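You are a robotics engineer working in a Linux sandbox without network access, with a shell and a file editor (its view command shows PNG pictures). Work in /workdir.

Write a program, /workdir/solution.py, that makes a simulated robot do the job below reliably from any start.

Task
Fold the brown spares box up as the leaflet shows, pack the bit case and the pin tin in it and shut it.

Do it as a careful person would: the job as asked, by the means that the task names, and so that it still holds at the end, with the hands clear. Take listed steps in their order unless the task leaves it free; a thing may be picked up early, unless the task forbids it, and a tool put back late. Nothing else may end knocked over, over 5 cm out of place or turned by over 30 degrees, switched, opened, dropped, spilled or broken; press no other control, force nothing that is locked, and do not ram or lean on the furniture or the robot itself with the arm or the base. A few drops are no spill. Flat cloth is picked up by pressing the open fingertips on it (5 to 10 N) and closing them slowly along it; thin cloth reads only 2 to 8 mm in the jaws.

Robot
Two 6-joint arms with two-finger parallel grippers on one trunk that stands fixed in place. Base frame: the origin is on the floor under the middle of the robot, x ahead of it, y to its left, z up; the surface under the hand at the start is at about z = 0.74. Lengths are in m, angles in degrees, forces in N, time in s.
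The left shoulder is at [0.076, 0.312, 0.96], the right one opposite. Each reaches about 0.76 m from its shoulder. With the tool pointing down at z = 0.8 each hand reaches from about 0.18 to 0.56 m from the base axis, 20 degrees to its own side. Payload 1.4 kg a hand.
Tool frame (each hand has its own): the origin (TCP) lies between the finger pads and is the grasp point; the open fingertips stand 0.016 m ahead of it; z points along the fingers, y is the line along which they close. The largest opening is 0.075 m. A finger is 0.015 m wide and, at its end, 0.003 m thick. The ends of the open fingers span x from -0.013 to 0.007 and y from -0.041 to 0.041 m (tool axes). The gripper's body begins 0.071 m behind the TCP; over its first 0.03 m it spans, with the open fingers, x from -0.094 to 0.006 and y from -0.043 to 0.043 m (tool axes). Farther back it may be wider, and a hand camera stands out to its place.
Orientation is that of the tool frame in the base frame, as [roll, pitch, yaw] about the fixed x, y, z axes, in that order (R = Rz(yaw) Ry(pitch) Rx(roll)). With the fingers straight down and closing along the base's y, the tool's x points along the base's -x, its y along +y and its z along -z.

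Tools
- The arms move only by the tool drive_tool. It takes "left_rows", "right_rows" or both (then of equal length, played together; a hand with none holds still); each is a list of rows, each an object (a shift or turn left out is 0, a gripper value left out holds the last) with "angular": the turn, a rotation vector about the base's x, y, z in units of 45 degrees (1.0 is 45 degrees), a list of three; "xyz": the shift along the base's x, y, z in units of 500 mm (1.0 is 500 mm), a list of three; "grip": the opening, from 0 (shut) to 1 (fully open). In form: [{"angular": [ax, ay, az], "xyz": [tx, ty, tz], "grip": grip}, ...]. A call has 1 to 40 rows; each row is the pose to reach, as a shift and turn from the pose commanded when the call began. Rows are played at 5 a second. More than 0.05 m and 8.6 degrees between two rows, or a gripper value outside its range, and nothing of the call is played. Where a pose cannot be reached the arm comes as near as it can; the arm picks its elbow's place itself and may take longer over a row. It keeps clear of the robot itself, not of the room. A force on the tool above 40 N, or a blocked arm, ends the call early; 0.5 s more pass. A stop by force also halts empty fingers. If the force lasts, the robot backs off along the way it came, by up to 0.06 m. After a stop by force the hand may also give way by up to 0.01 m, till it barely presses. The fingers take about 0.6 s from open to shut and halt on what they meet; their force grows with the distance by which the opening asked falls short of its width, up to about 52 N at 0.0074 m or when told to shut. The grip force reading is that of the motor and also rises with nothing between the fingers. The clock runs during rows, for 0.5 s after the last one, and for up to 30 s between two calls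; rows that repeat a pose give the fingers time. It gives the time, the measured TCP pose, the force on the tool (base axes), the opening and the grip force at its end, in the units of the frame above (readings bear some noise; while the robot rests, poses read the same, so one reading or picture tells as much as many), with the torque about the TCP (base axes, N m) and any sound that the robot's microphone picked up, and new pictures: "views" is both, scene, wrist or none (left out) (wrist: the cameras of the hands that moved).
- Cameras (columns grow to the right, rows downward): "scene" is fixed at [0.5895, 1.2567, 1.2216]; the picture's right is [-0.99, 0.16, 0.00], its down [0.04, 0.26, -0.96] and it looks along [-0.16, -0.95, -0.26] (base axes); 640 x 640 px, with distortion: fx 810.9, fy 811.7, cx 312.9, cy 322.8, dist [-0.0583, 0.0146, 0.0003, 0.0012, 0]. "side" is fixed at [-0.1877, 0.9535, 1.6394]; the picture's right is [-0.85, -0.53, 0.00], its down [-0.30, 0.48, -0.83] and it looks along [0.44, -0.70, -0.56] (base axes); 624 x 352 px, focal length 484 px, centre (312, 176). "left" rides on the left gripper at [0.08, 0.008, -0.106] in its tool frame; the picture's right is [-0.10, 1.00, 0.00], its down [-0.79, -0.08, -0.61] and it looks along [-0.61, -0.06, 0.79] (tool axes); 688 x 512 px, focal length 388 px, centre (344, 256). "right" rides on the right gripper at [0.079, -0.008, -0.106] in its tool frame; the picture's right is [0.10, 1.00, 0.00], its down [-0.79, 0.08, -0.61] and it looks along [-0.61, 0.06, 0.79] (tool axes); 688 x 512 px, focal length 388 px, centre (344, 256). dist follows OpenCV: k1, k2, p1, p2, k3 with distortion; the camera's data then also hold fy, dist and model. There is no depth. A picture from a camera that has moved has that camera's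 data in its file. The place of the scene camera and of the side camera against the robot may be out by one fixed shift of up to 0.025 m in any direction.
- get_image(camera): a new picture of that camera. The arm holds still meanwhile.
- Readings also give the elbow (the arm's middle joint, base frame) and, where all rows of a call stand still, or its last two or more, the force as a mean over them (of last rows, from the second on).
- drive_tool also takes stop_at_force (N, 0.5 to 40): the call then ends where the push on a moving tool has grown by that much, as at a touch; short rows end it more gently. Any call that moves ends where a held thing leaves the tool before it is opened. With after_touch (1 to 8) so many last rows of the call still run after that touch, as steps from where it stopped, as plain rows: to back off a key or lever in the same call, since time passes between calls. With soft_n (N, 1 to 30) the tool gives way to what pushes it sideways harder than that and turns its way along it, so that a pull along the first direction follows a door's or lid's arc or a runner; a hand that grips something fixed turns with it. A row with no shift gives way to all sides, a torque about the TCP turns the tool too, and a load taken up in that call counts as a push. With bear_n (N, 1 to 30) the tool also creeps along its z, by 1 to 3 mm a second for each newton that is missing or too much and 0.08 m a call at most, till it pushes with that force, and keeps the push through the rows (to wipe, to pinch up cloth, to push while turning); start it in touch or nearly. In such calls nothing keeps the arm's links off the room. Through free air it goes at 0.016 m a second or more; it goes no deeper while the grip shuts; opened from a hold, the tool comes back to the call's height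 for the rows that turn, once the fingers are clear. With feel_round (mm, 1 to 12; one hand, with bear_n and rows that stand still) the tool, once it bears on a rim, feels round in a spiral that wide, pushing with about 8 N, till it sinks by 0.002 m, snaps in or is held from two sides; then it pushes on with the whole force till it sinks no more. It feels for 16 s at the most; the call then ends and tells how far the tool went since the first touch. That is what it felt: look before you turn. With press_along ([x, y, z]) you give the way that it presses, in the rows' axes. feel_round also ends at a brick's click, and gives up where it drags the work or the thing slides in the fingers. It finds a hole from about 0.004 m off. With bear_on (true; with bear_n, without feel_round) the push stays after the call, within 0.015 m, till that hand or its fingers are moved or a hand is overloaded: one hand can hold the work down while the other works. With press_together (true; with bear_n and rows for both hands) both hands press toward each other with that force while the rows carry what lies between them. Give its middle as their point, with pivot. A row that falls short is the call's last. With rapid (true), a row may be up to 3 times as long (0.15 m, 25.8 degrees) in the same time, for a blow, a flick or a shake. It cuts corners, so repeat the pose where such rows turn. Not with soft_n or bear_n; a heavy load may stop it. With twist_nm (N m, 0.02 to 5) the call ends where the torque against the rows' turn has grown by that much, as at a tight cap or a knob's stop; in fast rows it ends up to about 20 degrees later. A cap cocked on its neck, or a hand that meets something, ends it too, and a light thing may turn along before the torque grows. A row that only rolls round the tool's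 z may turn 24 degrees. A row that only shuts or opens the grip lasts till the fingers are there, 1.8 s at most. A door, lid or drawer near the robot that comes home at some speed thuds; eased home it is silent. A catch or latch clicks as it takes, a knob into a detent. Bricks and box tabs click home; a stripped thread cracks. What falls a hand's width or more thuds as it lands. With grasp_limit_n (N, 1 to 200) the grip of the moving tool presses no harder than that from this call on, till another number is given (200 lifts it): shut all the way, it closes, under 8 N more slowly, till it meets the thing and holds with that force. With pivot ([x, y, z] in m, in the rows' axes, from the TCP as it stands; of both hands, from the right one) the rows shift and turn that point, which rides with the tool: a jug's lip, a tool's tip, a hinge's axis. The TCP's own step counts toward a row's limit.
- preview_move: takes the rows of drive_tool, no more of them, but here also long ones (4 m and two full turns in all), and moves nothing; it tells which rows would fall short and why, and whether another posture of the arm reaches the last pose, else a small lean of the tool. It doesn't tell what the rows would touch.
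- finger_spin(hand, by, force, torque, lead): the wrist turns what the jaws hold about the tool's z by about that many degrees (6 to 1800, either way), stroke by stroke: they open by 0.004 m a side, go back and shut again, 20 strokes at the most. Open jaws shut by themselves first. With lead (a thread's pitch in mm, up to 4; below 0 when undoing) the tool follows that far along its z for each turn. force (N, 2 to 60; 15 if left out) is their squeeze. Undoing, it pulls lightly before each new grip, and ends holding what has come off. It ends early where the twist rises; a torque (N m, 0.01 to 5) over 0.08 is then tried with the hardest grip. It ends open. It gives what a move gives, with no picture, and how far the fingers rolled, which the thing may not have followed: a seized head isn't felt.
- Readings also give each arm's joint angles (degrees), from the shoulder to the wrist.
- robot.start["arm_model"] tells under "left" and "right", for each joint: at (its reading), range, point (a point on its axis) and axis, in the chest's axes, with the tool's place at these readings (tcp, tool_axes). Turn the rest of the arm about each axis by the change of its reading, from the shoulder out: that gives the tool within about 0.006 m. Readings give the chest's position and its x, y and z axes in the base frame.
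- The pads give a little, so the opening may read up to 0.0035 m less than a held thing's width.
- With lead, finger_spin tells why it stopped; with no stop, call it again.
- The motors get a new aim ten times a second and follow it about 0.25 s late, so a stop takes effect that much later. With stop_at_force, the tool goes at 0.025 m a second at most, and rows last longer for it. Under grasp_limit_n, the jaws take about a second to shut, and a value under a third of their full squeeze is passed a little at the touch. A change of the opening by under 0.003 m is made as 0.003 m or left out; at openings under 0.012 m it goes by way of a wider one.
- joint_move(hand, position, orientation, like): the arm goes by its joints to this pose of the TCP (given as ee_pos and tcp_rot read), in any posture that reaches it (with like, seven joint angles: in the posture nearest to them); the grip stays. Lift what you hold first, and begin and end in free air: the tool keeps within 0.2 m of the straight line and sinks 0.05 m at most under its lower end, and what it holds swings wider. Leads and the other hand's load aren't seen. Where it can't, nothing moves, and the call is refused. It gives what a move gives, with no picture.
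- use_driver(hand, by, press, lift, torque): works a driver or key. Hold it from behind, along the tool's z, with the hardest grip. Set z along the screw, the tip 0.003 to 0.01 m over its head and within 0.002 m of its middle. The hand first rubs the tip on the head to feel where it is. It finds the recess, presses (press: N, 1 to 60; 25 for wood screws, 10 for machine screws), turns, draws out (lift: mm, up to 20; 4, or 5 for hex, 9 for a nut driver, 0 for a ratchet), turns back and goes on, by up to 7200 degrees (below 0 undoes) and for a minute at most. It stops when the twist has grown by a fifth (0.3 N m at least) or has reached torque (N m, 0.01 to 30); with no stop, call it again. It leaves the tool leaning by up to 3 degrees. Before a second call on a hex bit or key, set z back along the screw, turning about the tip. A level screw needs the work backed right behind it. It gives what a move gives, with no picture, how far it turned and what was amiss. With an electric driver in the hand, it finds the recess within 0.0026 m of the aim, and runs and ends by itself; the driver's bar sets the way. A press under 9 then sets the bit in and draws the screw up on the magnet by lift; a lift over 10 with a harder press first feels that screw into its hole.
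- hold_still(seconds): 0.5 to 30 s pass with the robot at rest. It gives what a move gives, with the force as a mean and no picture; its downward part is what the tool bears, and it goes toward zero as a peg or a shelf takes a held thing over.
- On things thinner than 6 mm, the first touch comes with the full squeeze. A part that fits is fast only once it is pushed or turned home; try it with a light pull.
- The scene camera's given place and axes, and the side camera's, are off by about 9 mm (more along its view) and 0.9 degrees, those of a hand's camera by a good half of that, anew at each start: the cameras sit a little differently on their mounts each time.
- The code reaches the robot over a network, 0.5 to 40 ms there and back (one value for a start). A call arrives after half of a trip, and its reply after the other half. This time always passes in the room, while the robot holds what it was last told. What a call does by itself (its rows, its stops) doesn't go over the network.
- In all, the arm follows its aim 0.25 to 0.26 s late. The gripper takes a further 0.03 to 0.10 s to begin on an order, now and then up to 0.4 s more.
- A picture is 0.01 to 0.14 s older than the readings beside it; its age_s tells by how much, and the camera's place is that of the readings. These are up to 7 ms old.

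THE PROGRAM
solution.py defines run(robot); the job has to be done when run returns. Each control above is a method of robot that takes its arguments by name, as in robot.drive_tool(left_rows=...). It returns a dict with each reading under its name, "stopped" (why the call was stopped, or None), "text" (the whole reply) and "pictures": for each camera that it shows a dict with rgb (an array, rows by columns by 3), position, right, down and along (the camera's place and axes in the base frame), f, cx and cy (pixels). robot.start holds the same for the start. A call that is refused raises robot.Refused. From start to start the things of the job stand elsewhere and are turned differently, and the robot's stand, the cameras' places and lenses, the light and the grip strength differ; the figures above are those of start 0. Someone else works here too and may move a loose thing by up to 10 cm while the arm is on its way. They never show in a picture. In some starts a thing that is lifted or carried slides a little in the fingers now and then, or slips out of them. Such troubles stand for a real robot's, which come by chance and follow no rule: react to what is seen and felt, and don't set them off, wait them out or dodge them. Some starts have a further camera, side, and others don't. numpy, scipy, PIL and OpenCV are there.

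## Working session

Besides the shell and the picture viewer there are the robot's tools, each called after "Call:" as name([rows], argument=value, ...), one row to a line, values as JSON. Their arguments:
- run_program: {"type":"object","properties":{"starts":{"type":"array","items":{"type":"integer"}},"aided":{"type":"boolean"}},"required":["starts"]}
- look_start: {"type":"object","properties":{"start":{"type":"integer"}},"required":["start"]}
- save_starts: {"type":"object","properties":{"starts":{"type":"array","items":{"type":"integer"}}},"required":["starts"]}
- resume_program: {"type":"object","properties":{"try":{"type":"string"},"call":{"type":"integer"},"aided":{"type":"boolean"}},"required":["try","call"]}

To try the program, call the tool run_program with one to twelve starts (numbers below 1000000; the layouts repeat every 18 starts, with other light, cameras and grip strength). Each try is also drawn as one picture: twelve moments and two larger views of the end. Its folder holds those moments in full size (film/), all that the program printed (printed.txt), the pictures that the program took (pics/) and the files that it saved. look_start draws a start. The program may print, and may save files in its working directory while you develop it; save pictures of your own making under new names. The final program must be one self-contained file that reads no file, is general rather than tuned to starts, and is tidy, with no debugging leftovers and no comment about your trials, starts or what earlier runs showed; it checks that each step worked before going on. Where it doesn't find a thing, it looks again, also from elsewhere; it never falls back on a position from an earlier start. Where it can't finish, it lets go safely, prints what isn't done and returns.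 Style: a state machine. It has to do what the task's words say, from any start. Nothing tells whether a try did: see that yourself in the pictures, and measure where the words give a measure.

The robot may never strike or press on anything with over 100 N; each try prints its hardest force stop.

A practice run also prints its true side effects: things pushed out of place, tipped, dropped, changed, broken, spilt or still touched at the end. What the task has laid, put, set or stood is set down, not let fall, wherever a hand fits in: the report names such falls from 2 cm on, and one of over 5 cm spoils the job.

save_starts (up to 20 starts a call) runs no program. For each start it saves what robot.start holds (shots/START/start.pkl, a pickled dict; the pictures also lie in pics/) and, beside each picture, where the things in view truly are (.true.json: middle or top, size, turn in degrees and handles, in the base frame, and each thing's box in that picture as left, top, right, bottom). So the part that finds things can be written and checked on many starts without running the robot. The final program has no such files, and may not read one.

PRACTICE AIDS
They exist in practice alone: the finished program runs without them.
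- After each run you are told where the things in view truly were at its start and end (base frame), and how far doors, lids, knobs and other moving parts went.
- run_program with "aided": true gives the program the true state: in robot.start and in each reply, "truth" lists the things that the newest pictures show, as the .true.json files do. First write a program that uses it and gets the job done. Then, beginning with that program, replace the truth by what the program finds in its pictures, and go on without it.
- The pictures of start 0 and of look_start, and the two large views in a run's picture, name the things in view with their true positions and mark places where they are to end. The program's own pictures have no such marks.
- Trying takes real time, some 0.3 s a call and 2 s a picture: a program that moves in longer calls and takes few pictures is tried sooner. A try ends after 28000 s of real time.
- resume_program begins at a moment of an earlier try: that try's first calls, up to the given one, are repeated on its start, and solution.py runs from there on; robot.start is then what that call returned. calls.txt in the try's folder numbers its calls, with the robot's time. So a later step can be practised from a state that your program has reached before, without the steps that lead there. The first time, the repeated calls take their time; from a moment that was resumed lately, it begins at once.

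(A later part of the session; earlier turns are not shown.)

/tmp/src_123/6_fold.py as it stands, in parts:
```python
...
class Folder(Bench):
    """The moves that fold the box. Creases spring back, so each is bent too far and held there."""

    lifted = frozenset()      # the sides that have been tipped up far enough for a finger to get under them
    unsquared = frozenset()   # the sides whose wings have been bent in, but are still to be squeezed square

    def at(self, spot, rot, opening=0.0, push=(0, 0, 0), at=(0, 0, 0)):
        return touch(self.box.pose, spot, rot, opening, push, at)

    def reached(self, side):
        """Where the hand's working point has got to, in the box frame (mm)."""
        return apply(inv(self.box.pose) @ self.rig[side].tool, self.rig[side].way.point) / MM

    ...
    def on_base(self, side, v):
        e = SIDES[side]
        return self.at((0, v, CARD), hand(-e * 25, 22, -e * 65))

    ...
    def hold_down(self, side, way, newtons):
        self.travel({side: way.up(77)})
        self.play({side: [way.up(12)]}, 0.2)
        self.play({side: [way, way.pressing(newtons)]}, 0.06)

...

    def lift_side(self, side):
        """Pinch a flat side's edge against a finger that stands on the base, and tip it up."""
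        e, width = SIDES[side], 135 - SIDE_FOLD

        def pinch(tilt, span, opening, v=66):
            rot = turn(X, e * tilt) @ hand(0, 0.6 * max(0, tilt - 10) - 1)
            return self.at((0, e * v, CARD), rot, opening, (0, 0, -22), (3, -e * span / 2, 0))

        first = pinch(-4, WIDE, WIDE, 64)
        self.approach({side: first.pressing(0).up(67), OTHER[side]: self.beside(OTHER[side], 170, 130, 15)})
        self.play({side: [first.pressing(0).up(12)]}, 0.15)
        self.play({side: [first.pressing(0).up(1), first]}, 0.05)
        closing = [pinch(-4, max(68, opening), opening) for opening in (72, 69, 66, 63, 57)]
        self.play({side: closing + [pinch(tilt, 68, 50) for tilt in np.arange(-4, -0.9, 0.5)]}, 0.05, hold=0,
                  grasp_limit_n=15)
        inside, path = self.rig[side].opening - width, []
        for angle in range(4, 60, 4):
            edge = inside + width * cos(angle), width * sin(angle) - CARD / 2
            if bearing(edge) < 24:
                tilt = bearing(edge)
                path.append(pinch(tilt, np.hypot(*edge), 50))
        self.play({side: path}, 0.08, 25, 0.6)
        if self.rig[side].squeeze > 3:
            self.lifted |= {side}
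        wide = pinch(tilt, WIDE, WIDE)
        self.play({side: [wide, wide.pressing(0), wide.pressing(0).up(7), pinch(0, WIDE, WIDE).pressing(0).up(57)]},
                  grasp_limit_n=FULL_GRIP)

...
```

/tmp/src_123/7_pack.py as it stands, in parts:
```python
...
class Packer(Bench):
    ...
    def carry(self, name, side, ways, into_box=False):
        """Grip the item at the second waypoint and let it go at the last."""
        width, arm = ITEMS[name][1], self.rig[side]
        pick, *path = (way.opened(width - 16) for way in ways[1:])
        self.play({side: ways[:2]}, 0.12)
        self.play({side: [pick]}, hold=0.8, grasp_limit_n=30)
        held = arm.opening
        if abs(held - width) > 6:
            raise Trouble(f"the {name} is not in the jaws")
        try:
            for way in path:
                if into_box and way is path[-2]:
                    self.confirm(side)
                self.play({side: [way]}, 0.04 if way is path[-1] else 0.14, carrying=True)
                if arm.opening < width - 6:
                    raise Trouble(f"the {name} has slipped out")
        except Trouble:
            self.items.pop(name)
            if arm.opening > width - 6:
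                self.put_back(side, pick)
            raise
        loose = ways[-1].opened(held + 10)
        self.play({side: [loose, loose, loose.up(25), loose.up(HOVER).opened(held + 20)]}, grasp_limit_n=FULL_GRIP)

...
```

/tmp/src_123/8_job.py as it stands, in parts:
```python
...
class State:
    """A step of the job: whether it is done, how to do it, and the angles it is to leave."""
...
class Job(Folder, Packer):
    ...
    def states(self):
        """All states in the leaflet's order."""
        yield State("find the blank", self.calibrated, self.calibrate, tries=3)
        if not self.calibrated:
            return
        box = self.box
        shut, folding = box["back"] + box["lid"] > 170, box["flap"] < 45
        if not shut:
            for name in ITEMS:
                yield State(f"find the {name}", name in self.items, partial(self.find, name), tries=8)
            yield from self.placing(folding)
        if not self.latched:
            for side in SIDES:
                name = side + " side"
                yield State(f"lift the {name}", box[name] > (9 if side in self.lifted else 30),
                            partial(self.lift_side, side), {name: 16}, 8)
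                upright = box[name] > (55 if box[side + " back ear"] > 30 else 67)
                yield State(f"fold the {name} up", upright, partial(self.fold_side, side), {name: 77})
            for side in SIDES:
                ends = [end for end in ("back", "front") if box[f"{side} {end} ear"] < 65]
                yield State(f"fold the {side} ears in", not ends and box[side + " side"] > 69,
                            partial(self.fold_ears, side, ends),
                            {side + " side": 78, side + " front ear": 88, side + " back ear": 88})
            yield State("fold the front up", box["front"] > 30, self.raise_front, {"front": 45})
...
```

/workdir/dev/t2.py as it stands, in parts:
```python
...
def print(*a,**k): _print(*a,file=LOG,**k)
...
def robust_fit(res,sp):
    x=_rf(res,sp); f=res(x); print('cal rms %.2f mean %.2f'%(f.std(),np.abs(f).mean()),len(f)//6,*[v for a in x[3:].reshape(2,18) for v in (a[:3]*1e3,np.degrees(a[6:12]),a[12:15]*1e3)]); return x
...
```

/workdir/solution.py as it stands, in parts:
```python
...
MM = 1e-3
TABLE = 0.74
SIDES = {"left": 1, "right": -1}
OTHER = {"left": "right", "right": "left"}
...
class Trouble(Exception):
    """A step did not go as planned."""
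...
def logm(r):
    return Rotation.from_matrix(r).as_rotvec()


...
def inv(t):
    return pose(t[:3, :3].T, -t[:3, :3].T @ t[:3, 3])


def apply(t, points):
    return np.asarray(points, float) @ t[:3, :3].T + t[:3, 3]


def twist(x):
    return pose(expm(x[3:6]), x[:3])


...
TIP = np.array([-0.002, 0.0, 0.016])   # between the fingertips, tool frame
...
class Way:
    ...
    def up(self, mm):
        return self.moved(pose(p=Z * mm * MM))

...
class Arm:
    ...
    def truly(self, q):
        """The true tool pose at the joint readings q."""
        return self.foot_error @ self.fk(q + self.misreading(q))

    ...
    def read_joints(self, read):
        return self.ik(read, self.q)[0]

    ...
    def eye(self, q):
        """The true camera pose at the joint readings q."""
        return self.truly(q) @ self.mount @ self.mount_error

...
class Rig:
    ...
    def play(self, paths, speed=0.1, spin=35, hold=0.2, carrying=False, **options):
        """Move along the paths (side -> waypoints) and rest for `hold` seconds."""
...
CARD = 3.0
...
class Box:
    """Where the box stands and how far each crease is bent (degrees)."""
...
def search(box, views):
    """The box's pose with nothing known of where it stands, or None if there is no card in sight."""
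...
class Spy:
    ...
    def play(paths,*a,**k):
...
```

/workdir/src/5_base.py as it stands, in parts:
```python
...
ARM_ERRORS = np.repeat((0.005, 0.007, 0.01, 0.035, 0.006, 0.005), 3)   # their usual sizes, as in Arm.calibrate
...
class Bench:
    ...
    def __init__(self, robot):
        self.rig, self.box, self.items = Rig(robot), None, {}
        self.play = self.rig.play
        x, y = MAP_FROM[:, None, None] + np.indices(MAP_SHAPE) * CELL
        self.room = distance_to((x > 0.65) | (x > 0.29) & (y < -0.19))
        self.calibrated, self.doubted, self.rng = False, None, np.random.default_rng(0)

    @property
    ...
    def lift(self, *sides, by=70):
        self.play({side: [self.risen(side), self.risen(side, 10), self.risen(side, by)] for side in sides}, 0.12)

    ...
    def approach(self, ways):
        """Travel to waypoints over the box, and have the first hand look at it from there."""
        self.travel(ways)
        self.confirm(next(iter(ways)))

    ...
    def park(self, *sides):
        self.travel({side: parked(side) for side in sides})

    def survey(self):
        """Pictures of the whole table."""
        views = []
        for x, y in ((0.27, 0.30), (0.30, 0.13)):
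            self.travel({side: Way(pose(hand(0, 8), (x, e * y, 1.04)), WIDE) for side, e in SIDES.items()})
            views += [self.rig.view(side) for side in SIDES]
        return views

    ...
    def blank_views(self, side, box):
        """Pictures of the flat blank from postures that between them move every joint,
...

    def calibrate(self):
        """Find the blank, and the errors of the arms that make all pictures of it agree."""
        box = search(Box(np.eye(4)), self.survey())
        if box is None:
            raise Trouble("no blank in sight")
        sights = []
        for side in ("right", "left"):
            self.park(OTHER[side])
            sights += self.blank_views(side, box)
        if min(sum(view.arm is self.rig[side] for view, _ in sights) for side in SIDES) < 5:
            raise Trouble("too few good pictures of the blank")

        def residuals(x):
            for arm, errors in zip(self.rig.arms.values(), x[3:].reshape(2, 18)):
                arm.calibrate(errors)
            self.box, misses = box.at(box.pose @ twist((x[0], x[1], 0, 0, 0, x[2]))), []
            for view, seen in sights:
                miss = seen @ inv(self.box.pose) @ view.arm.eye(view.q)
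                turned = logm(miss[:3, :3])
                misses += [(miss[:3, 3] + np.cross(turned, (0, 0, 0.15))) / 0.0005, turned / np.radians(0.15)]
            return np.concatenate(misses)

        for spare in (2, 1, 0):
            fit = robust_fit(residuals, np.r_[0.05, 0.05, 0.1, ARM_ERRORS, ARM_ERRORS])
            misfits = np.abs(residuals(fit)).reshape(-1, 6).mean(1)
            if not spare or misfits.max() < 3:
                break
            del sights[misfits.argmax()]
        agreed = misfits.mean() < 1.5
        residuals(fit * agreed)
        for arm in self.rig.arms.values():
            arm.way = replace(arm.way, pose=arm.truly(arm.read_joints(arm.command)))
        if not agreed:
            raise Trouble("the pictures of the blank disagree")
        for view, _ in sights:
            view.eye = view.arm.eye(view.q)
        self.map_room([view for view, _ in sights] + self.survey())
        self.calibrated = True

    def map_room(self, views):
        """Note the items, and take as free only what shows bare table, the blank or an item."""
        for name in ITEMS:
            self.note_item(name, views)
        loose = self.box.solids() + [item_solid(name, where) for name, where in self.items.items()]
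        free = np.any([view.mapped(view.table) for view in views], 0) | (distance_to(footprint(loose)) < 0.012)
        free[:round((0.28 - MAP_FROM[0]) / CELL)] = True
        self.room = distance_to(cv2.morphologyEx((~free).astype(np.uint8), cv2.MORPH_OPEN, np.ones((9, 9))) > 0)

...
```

```bash
cd /workdir; cat dev/t2.py; cat dev/st.py; cat src/4_see.py | head -120
```

```text
_print=print; LOG=open('log.txt','w',buffering=1)
def print(*a,**k): _print(*a,file=LOG,**k)
class Stop(Exception): pass
_refine=refine
def refine(*a,**k):
    r=_refine(*a,**k)
    if 'free' not in k: print('   refine',r[1],round(r[2],2))
    return r
_rf=robust_fit
def robust_fit(res,sp):
    x=_rf(res,sp); f=res(x); print('cal rms %.2f mean %.2f'%(f.std(),np.abs(f).mean()),len(f)//6,*[v for a in x[3:].reshape(2,18) for v in (a[:3]*1e3,np.degrees(a[6:12]),a[12:15]*1e3)]); return x
def run(robot):
    spy=Spy(robot)
    if RESUME: spy.start=pickle.load(open('/workdir/shots/1/start.pkl','rb'))
    job=Job(spy); spy_on(job,spy); t0=time.time()
    if RESUME: load(job,spy,RESUME)
    def states():
        if job.calibrated and spy.off is None and 'B' in spy.truth: spy.off=job.box.pose@inv(spy.pose()); print('off',(job.box.pose-inv(spy.off)@job.box.pose)[:2,3]*1000,round(yaw_of(spy.off),1))
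        if job.calibrated and SCENE and spy.__dict__.get('shot')!=spy.n:
            a=spy.truth.get('box leaflet'); spy.get_image(camera='scene'); spy.shot=spy.n; b=spy.truth.get('box leaflet')
            if a and b and a['centre']!=b['centre']: print('  trouble: LEAFLET',a['centre'],b['centre'])
        if job.calibrated: save(job,spy)
        for st in Job.states(job):
            if not st.done and spy.__dict__.get('shown')!=spy.n:
                spy.shown=spy.n
                print(f'== #{spy.n} t={spy.t:.0f} real={time.time()-t0:.0f}',*[f'{short(n)} {w[:2,3]*1000}'+(f' err{(inv(spy.pose(n))@w)[:2,3]*1000} {(yaw_of(inv(spy.pose(n))@w)+90)%180-90:.0f}' if n in spy.truth else '') for n,w in job.items.items()])
                if STOP and re.search(STOP,st.name): raise Stop()
                again=spy.__dict__.get('prev')==st.name and not st.name.startswith(('put','move','pack')); spy.prev=st.name
                spy.troubles=spy.__dict__.get('troubles',0)+again
                if spy.troubles>=MAXT: raise Stop()
            yield st
    job.states=states
    def attempt(action,*a):
        ok=Job.attempt(job,action,*a); spy.troubles=getattr(spy,'troubles',0)+(not ok) if 'troubles' in spy.__dict__ else int(not ok)
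        if spy.troubles>=MAXT: raise Stop()
        return ok
    job.attempt=attempt
    try: job.run()
    except Stop: pass
    _print('calls',spy.n,'real',round(time.time()-t0),'troubles',spy.__dict__.get('troubles'),open('log.txt').read().split('\n')[-2][:200])
# a Job in a saved state, without a robot
import sys,glob,pickle,time
exec(''.join(open(f).read() for f in sorted(glob.glob('/workdir/src/[1-9]_*.py'))))
np.set_printoptions(linewidth=200,suppress=True,precision=3)
class R: pass
def job_at(f):
    r=R(); r.start=pickle.load(open('/workdir/shots/1/start.pkl','rb')); J=Job(r)
    S=pickle.load(open(f,'rb')); J.__dict__.update(S['d']); J.rig.clicks=S['clicks']; J.box=Box(**S['box'])
    for h,a in S['arms'].items(): J.rig[h].__dict__.update(a); J.rig[h].way=Way(**a['way'])
    return J
def room_picture(J,f='/tmp/v.png'):
    im=np.zeros(MAP_SHAPE+(3,),np.uint8); im[J.room>0]=(90,160,90); im[footprint(J.box.solids())]=(60,120,180)
    for n,w in J.items.items(): im[footprint([item_solid(n,w)])]=(255,80,0) if n[0]=='b' else (0,220,255)
    cv2.imwrite(f,cv2.resize(im[::-1,::-1],None,fx=2,fy=2,interpolation=cv2.INTER_NEAREST))
# ---------------------------------------------------------------- seeing

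COARSE = 4                          # pixels to a cell of the coarse search
CELL = 0.004                        # the table map's cell (m), ...
MAP_FROM, MAP_SHAPE = np.array([0.05, -0.6]), (210, 300)   # ... its first cell and its size
TABLE_HUE = np.array([-0.13, -0.17])                       # log(red / green) and log(blue / green) in white light
ITEMS = {"bit case": (74.0, 46.0, 18.0), "pin tin": (62.0, 42.0, 18.0)}


class View:
    """A hand camera's picture, sorted by colour, with the joint readings it was taken at.
    The camera's colour cast is taken from how it shows the green table.
    Where its red is clipped, only the blue tells the colours apart."""

    def __init__(self, picture, arm, q):
        self.arm, self.q, self.eye = arm, q, arm.eye(q)
        self.f, self.centre = picture["f"], np.array([picture["cx"], picture["cy"]])
        red, green, blue = cv2.split(cv2.GaussianBlur(picture["rgb"].astype(np.float32), (0, 0), 0.9) + 4)
        warm, cool, lit = np.log(red / green), np.log(blue / green), np.maximum(red, np.maximum(green, blue))
        greenish = (warm < 0.02) & (cool > -0.6) & (warm + cool < -0.16) & (lit > 50)
        if greenish.mean() > 0.05:
            arm.casts.append([np.median(warm[greenish]), np.median(cool[greenish])] - TABLE_HUE)
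        cast = np.median(arm.casts, 0) if arm.casts else (0, 0)
        warm, cool, clipped = warm - cast[0], cool - cast[1], red > 255
        self.warmth = green * np.expm1(warm)
        self.table = (warm < -0.04) & (cool > -0.55) & (cool < 0.08) & (lit > 35) & ~clipped
        self.card = (warm > 0.115) & (cool > -0.12 - 2.1 * warm) & (cool < -0.12 - 0.6 * warm) & (lit > 55)
        self.card |= clipped & (cool > -0.5) & (cool < -0.16)
        self.colour = {"bit case": (cool > 0.16) & (warm < -0.08) & (lit > 40),
                       "pin tin": (cool < -0.95) & (cool < -3.2 * warm) & ((warm > 0.03) | clipped) & (lit > 60)}
        self.glare = ~self.table & (lit > np.median(lit[greenish] if greenish.any() else lit)) | (lit > 240)
        self.votes = cv2.resize(self.card.astype(np.float32) - self.table, None, fx=1 / COARSE, fy=1 / COARSE,
                                interpolation=cv2.INTER_AREA)
        self.votes *= self.table_behind()

    def table_behind(self):
        """The coarse cells that have the table's map for a background; the room beyond it may look like card."""
        pixels = (np.indices(self.votes.shape)[::-1].reshape(2, -1).T + 0.5) * COARSE
        cells = (self.unproject(pixels, 0)[:, :2] - MAP_FROM) / CELL
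        return ((cells > 0) & (cells < MAP_SHAPE)).all(1).reshape(self.votes.shape)

    def project(self, points):
        seen = apply(inv(self.eye), points)
        return seen[..., :2] / np.maximum(seen[..., 2:], 0.02) * self.f + self.centre

    def silhouette(self, solids, scale):
        mask = np.zeros([round(n * scale) for n in self.table.shape], np.uint8)
        pixels = np.round(((self.project(np.vstack(solids)) + 0.5) * scale - 0.5) * 16).astype(np.int32)
        for corners in np.split(pixels, np.cumsum([len(solid) for solid in solids])[:-1]):
            cv2.fillConvexPoly(mask, cv2.convexHull(corners), 1, shift=4)
        return mask

    def sample(self, image, pixels, scale=1):
        at = (pixels + 0.5) * scale - 0.5
        return map_coordinates(image.astype(np.float32), [at[..., 1], at[..., 0]], order=1)

    def mapped(self, mask, height=0.0):
        """A mask of the picture as a map of the level plane so high above the table."""
        cells = MAP_FROM + np.moveaxis(np.indices(MAP_SHAPE), 0, -1) * CELL
        return self.sample(mask, self.project(np.dstack([cells, np.full(MAP_SHAPE, TABLE + height)]))) > 0.5

    def unproject(self, pixels, height):
        rays = np.c_[(pixels - self.centre) / self.f, np.ones(len(pixels))] @ self.eye[:3, :3].T
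        return self.eye[:3, 3] + rays * (TABLE + height - self.eye[2, 3]) / np.minimum(rays[:, 2:], -0.05)


def match(box, views, creases=(), step=16.0):
    """Shift the box and bend the given creases until its silhouette covers the most card
    and the least table. Gives the box and its score."""
    expected = box

    def score(trial):
        solids = trial.solids()
        covered = sum(view.votes[view.silhouette(solids, 1 / COARSE) > 0].sum() for view in views)
        return covered - sum(min(abs(trial[name] - expected[name]), 30) for name in creases)

    best = score(box)
    while step > 1.5:
        middle = np.vstack(box.solids()).mean(0)
        trials = []
        for s in (step, -step):
            trials += [box.at(pose(p=axis * s * MM) @ box.pose) for axis in (X, Y)]
            trials += [box.at(about(middle, Z, s / 2) @ box.pose)]
            trials += [box.bent({name: np.clip(box[name] + k * s, 0, 105)}) for name in creases for k in (1, 4)]
        scores = [score(trial) for trial in trials]
        if max(scores) > best:
            box, best = trials[np.argmax(scores)], max(scores)
        else:
            step /= 2
    return box, best


def outline_errors(view, box, reach):
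    """Seek the border between card and table within `reach` pixels of the box's outline.
    Gives the edge points, their panels, their normals in the picture and the borders' distances."""
    points, directions, names = box.edges()
    pixels = view.project(points)
    along = view.project(points + directions * MM) - pixels
    normals = along[:, ::-1] * (1, -1) / (np.linalg.norm(along, axis=1, keepdims=True) + 1e-9)
    mask = view.silhouette(box.solids(), 2)
    outward = view.sample(mask, pixels - 1.2 * normals, 2) - view.sample(mask, pixels + 1.2 * normals, 2)
    keep = (np.abs(outward) > 0.7) & (pixels > 4).all(1) & (pixels < np.array(view.table.shape[::-1]) - 5).all(1)
    normals = normals * np.sign(outward)[:, None]
    points, names, pixels, normals = points[keep], names[keep], pixels[keep], normals[keep]

    steps = np.arange(-reach - 1.5, reach + 1.6, 0.5)
    profile = view.sample(view.warmth, pixels[:, None] + steps[:, None] * normals[:, None])
    drop, steps = profile[:, :-4] - profile[:, 4:], steps[2:-2]
    i = np.clip((drop * np.exp(-0.5 * (steps / reach) ** 2)).argmax(1), 1, len(steps) - 2)
    before, peak, after = (drop[np.arange(len(i)), i + k] for k in (-1, 0, 1))
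    errors = steps[i] + 0.25 * np.clip((before - after) / np.minimum(before - 2 * peak + after, -1e-6), -2, 2)
    found = pixels + errors[:, None] * normals
    good = ((peak > 9) & (view.sample(view.table, found + 3 * normals) > 0.5)
            & (view.sample(view.card, found - 3 * normals) + view.sample(view.card, found - 6 * normals) > 0.5))
    return points[good], names[good], normals[good], errors[good]


def refine(box, views, creases=(), free=(0, 1, 5), reaches=(10, 6, 4, 3)):
    """Fit the box's pose (the `free` ones of three shifts and three turns) and the given creases
    to the borders seen. Gives the box, the number of borders and the share of them that it meets."""
```

```bash
cd /workdir; for r in runs/125_*; do echo $r $(( ${r##*start} % 18 )); grep '^cal rms' $r/log.txt | tail -1; grep '^off' $r/log.txt; grep -m1 '^== ' $r/log.txt; done; grep -n -B12 -A6 'passed its limit' runs/125_start173/log.txt | cut -c1-200 | head -80
```

```text
runs/125_start155 11
cal rms 1.08 mean 0.80 17 [-4.8  2.  -4.5] [-0.2 -0.6  0.6 -3.4 -1.5  1. ] [-1.7 -1.6  4.9] [ 4.6 -3.6 -3. ] [-0.3  0.1 -0.  -1.3  2.2 -0.6] [1.3 1.9 5.1]
off [ 7.6 -6.6] -0.9
== #0 t=0 real=0
runs/125_start165 3
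cal rms 0.99 mean 0.75 17 [1.3 3.3 0.8] [-0.2  0.4 -0.3 -2.2  0.9  1.9] [-3.2  1.4  3.5] [-5.1 -4.2 -3.1] [-0.5 -0.  -0.4 -0.5 -1.4  0.2] [ 2.6 -1.5  0.2]
off [5.3 3. ] 0.0
== #0 t=0 real=0
runs/125_start166 4
cal rms 1.27 mean 0.92 18 [ 0.6  5.2 -9.4] [-0.1  0.  -0.2  0.6  0.3  0.1] [ 2.3 -1.1  0.1] [ 5.2 -2.  -8.9] [ 0.1 -0.3  0.1 -1.5  0.5 -4.7] [-2.3  1.   1.6]
off [-0.8 -3. ] -0.0
== #0 t=0 real=0
runs/125_start167 5
cal rms 1.01 mean 0.77 18 [-1.4  1.4  0.2] [-0.3  0.1  0.4  0.9 -0.8 -2.4] [ 6.9 -0.3 -1.1] [1.  2.8 1.1] [ 0.3 -0.2 -0.5 -1.2  1.1  2.5] [-7.1  0.2  0.4]
off [-1.1  3.1] 0.7
== #0 t=0 real=0
runs/125_start168 6
cal rms 0.95 mean 0.74 18 [ 9.   0.7 -0.1] [ 0.2  0.3  0.1 -1.5  1.7  1.7] [-7.   0.2  6.1] [-2.3  0.8 -0.8] [-0.4 -0.1 -0.1  1.9 -0.8  0.7] [ 6.7 -0.2 -0.1]
off [-4.5  2.5] -0.1
== #0 t=0 real=0
runs/125_start170 8
cal rms 1.11 mean 0.88 18 [-0.8  0.1  0.5] [-0.1 -0.4  0.2 -1.6  0.4 -0.2] [-0.7 -0.7 -1.7] [-10.6   1.6   0.1] [-0.2 -0.3  0.2 -1.7 -0.4 -0.3] [0.3 0.7 3.5]
off [3.7 0.3] 0.3
== #0 t=0 real=0
runs/125_start173 11
cal rms 0.86 mean 0.68 16 [-3.9 -2.9  1.8] [-0.1 -0.4  0.3 -3.3 -1.5  1.8] [-1.5 -1.7  5.7] [-4.4 -5.1  1.1] [-0.2  0.3  0.3 -1.9  2.   0.3] [1.2 2.  8. ]
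off [ 8.5 -8.2] -0.9
== #0 t=0 real=0
runs/125_start191 11
cal rms 0.79 mean 0.59 14 [-1.4  2.   2.6] [-0.1 -0.4  0.1 -3.2 -1.3  1.1] [-2.  -1.4  4.2] [-1.3  5.9  4.9] [-0.3 -0.1  0.1 -1.3  2.3  0.1] [1.5 1.7 4.7]
off [ 8.9 -8. ] -0.8
== #0 t=0 real=0
109-  #156 r [  0.9 -63.8  16.5] F[0 0 1] w75.0/0  box[-1 -0 0]
110-  #157 r [ -0.2 -69.   -0.7] F[ 1  3 23] w74.6/0  box[-1 -0 0]
111-  #158 r [ -0.2 -68.8   0.7] F[-1 -1 22] w66.6/12 rs=2 box[-1 -3 0]
112-  #159 r [ -1.4 -73.1  -0.6] F[ 3  1 21] w51.7/7 rs=35 box[-1 -3 0]
113-  #160 r [  1.3 -66.   56.2] F[-1 -1  0] w74.6/0 rs=14 box[-1 -2 0]
114-   refine 435 0.93
115-  #163 t=317 saw [386.8  90.6] -1.8 box[1 -2 -0] rs=17/14 
116-== #163 t=317 real=377 bc [ 616. -190.] err[2.2 0.4] 1 pt [355.1 402.8] err[11.  -0.6] 1
117-fold the right side up
118-  #164 r [   0.  -132.6   66.4] F[0 0 0] w0.0/39 l [-0.8 -4.8 79.7] F[0 1 1] w0.0/41  box[1 -2 -0]
119-  #166 r [   2.8 -150.3   25.5] F[0 1 1] w0.0/39 l [-1.  -4.7 21.2] F[ 1 -1  0] w0.0/41  box[1 -2 -0]
120-  #167 r [   1.1 -139.5    6.7] F[-1 -3  4] w0.0/40 l [-1.4 -3.   7.7] F[-1  1 24] w0.0/40  box[1 -2 -0]
121:  #168 >> stopped in row 3 (right hand): the force on the tool passed its limit at 40 N (the readings are from after the stop); the commanded pose is now the measured one []
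122-  #168 r [   2.7 -134.7   11. ] F[1 0 0] w0.0/0 rs=16 box[2 3 -1]
123:  trouble: stopped in row 3 (right hand): the force on the tool passed its limit at 40 N (the readings are from after the stop); the commanded pose is now the measured one
124-  #170 l [ 0.  -8.4 12.3] F[0 0 1] w16.0/0  box[2 4 -1]
125-  #171 l [-3.3  5.5 82.1] F[-1 -1 -1] w16.0/0  box[2 4 -1]
126-  #173 r [   3.6 -133.2   12.4] F[ 1  0 -1] w16.0/0  box[3 10 -1]
127-  #174 r [  -7.8 -155.4   78.3] F[ 0  0 -1] w16.0/0  box[3 10 -1]
128-   refine 483 0.91
129-  #177 t=338 saw [389.9 102.6] -3.2 box[0 -2 0] rs=19/16 
--
353-  #406 r [ 231.1 -326.5   14.3] F[ 3  1 -1] w45.6/26  box[1 -0 -1]
354-  #407 r [   8.1 -155.9   16.3] F[ 1  1 -1] w45.6/27  box[1 -0 -1]
355-  #408 r [   6.4 -156.7   57.4] F[ 0  0 -2] w45.6/26  box[1 -0 -1]
356-  #409 r [-11.7 -36.3  59.5] F[-2 -3 -1] w45.6/26  box[1 -0 -1]
357-  #411 r [ -1.  -37.1  39.1] F[ 2  3 -2] w45.6/26  box[1 -0 -1]
358-  #412 r [ -0.6 -37.5   8.6] F[ 0 -1 -1] w45.6/26  box[1 -0 -1]
359-  #413 r [ -1.2 -38.   77. ] F[2 2 0] w65.6/0  box[1 -0 -1]
360-   refine 393 0.76
361-  #417 t=877 saw [340.9 103.6] 6.5 box[2 2 -0]  
362-== #417 t=877 real=1108 bc [348.   63.9] err[-1.2 -3.5] -1 pt [359.2 401. ] err[ 7.7 -3.8] -1
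363-pack the pin tin
364-  #419 l [ 53.5 294.3  76.1] F[0 0 1] w71.8/0  box[2 2 -0]
365:  #421 >> stopped in row 5 (left hand): the force on the tool passed its limit at 40 N (the readings are from after the stop); the commanded pose is now the measured one []
366-  #421 l [ 47.3 285.7   7. ] F[0 0 0] w71.8/0  box[2 2 -0]
367:  trouble: stopped in row 5 (left hand): the force on the tool passed its limit at 40 N (the readings are from after the stop); the commanded pose is now the measured one
368-  #423 l [ 47.1 286.2   7. ] F[-1 -1  1] w74.7/0  box[2 2 -0]
369-  #424 l [ 48.3 277.   79.9] F[ 1 -1 -1] w74.9/0  box[2 2 -0]
370-   refine 367 0.94
371-  #429 t=902 saw [340.7 104.9] 7.0 box[2 1 -1]  
372-== #429 t=902 real=1133 bc [347.7  64.1] err[-1.5 -3.3] -0 pt [355.2 400.9] err[ 9.1 -0. ] 1
373-pack the pin tin
```

```bash
cd /workdir; rm -rf /tmp/src_125; cp -r src /tmp/src_125
python3 - <<'E'
import re
p='src/5_base.py'; s=open(p).read()
a=s.index('    def calibrate(self):\n'); b=s.index('    def map_room(self, views):')
new='''    def calibrate(self):
        """Find the blank, calibrate the arms on it and map the room."""
        box = search(Box(np.eye(4)), self.survey())
        if box is None:
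            raise Trouble("no blank in sight")
        sights = []
        for side in ("right", "left"):
            self.park(OTHER[side])
            sights += self.blank_views(side, box)
        if min(sum(view.arm is self.rig[side] for view, _ in sights) for side in SIDES) < 5:
            raise Trouble("too few good pictures of the blank")
        self.box, self.blank = box, box.pose
        self.sights = [(view.arm.side, view.q, seen) for view, seen in sights]
        self.box = box.at(self.fit_arms())
        for view, _ in sights:
            view.eye = view.arm.eye(view.q)
        self.map_room([view for view, _ in sights] + self.survey())
        self.calibrated = True

    def fit_arms(self, touches=()):
        """Adopt the errors of the arms that make all pictures of the blank agree, and that put the fingertips
        on top of it at the touches (side, joint readings). Gives the pose that the blank had in the pictures."""
        def blank(x):
            return self.blank @ twist((x[0], x[1], 0, 0, 0, x[2]))

        def residuals(x):
            for arm, errors in zip(self.rig.arms.values(), x[3:].reshape(2, 18)):
                arm.calibrate(errors)
            misses = [[apply(self.rig[side].truly(q), TIP)[2] - TABLE - CARD * MM for side, q in touches]]
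            for side, q, seen in self.sights:
                miss = seen @ inv(blank(x)) @ self.rig[side].eye(q)
                turned = logm(miss[:3, :3])
                misses += [miss[:3, 3] + np.cross(turned, (0, 0, 0.15)), turned * 0.19]
            return np.concatenate(misses) / 0.0005

        for spare in (2, 1, 0):
            fit = robust_fit(residuals, np.r_[0.05, 0.05, 0.1, ARM_ERRORS, ARM_ERRORS])
            misfits = np.abs(residuals(fit)[len(touches):]).reshape(-1, 6).mean(1)
            if not spare or touches or misfits.max() < 3:
                break
            del self.sights[misfits.argmax()]
        if misfits.mean() < 1.5:
            self.fit = fit
        residuals(self.fit)
        for arm in self.rig.arms.values():
            arm.way = replace(arm.way, pose=arm.truly(arm.read_joints(arm.command)))
        if self.fit is not fit:
            raise Trouble("the pictures of the blank disagree")
        return blank(fit)

'''
s=s[:a]+new+s[b:]
s=s.replace('''        self.calibrated, self.doubted, self.rng = False, None, np.random.default_rng(0)
''','''        self.calibrated, self.blank, self.sights, self.fit = False, None, [], np.zeros(3 + 2 * len(ARM_ERRORS))
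        self.doubted, self.rng = None, np.random.default_rng(0)
''')
open(p,'w').write(s)

p='src/6_fold.py'; s=open(p).read()
s=s.replace('''    lifted = frozenset()      # the sides''','''    felt = False              # whether the hands have felt how high the base lies
    lifted = frozenset()      # the sides''')
s=s.replace('''    def lift_side(self, side):
''','''    def feel_base(self):
        """Press each hand on the base, and calibrate the arms by that too: pictures leave their height in doubt."""
        touches = []
        for side in SIDES:
            hold, arm = self.on_base(side, 0), self.rig[side]
            self.park(OTHER[side])
            self.approach({side: hold.up(77)})
            self.hold_down(side, hold, 18)
            if abs(self.reached(side)[2] - CARD) > 10:
                raise Trouble(f"the {side} hand has not come down on the base")
            touches.append((side, arm.read_joints(arm.read)))
            self.lift(side)
        self.felt = True
        self.fit_arms(touches)

    def lift_side(self, side):
''')
open(p,'w').write(s)

p='src/8_job.py'; s=open(p).read()
s=s.replace('self.calibrate, tries=3)','self.calibrate, tries=5)')
s=s.replace('''        if not self.latched:
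            for side in SIDES:
                name = side + " side"
''','''        if not self.latched:
            yield State("feel the base", self.felt, self.feel_base)
            for side in SIDES:
                name = side + " side"
''')
open(p,'w').write(s)

p='src/7_pack.py'; s=open(p).read()
s=s.replace('''        self.play({side: ways[:2]}, 0.12)
''','''        self.play({side: [ways[0], ways[1].up(14)]}, 0.12, hold=0)
        self.play({side: [ways[1]]}, 0.04)
''')
open(p,'w').write(s)
E
grep -n "CARD =" src/*.py; python3 -c "
import numpy as np; print(0.0005/np.radians(0.15))"; awk 'length>120' src/*.py
sed -i "s/print('cal rms %.2f mean %.2f'%(f.std(),np.abs(f).mean()),len(f)\/\/6,/print('cal rms %.2f mean %.2f'%(f.std(),np.abs(f).mean()),len(f)\/\/6,f[:len(f)%6],x[:2]*1e3,/" dev/t2.py
V=True sh dev/go.sh 'fold the front up' 12; python3 -c "import ast;ast.parse(open('solution.py').read())"
```

```text
src/3_box.py:4:CARD = 3.0
0.19098593171027442
```

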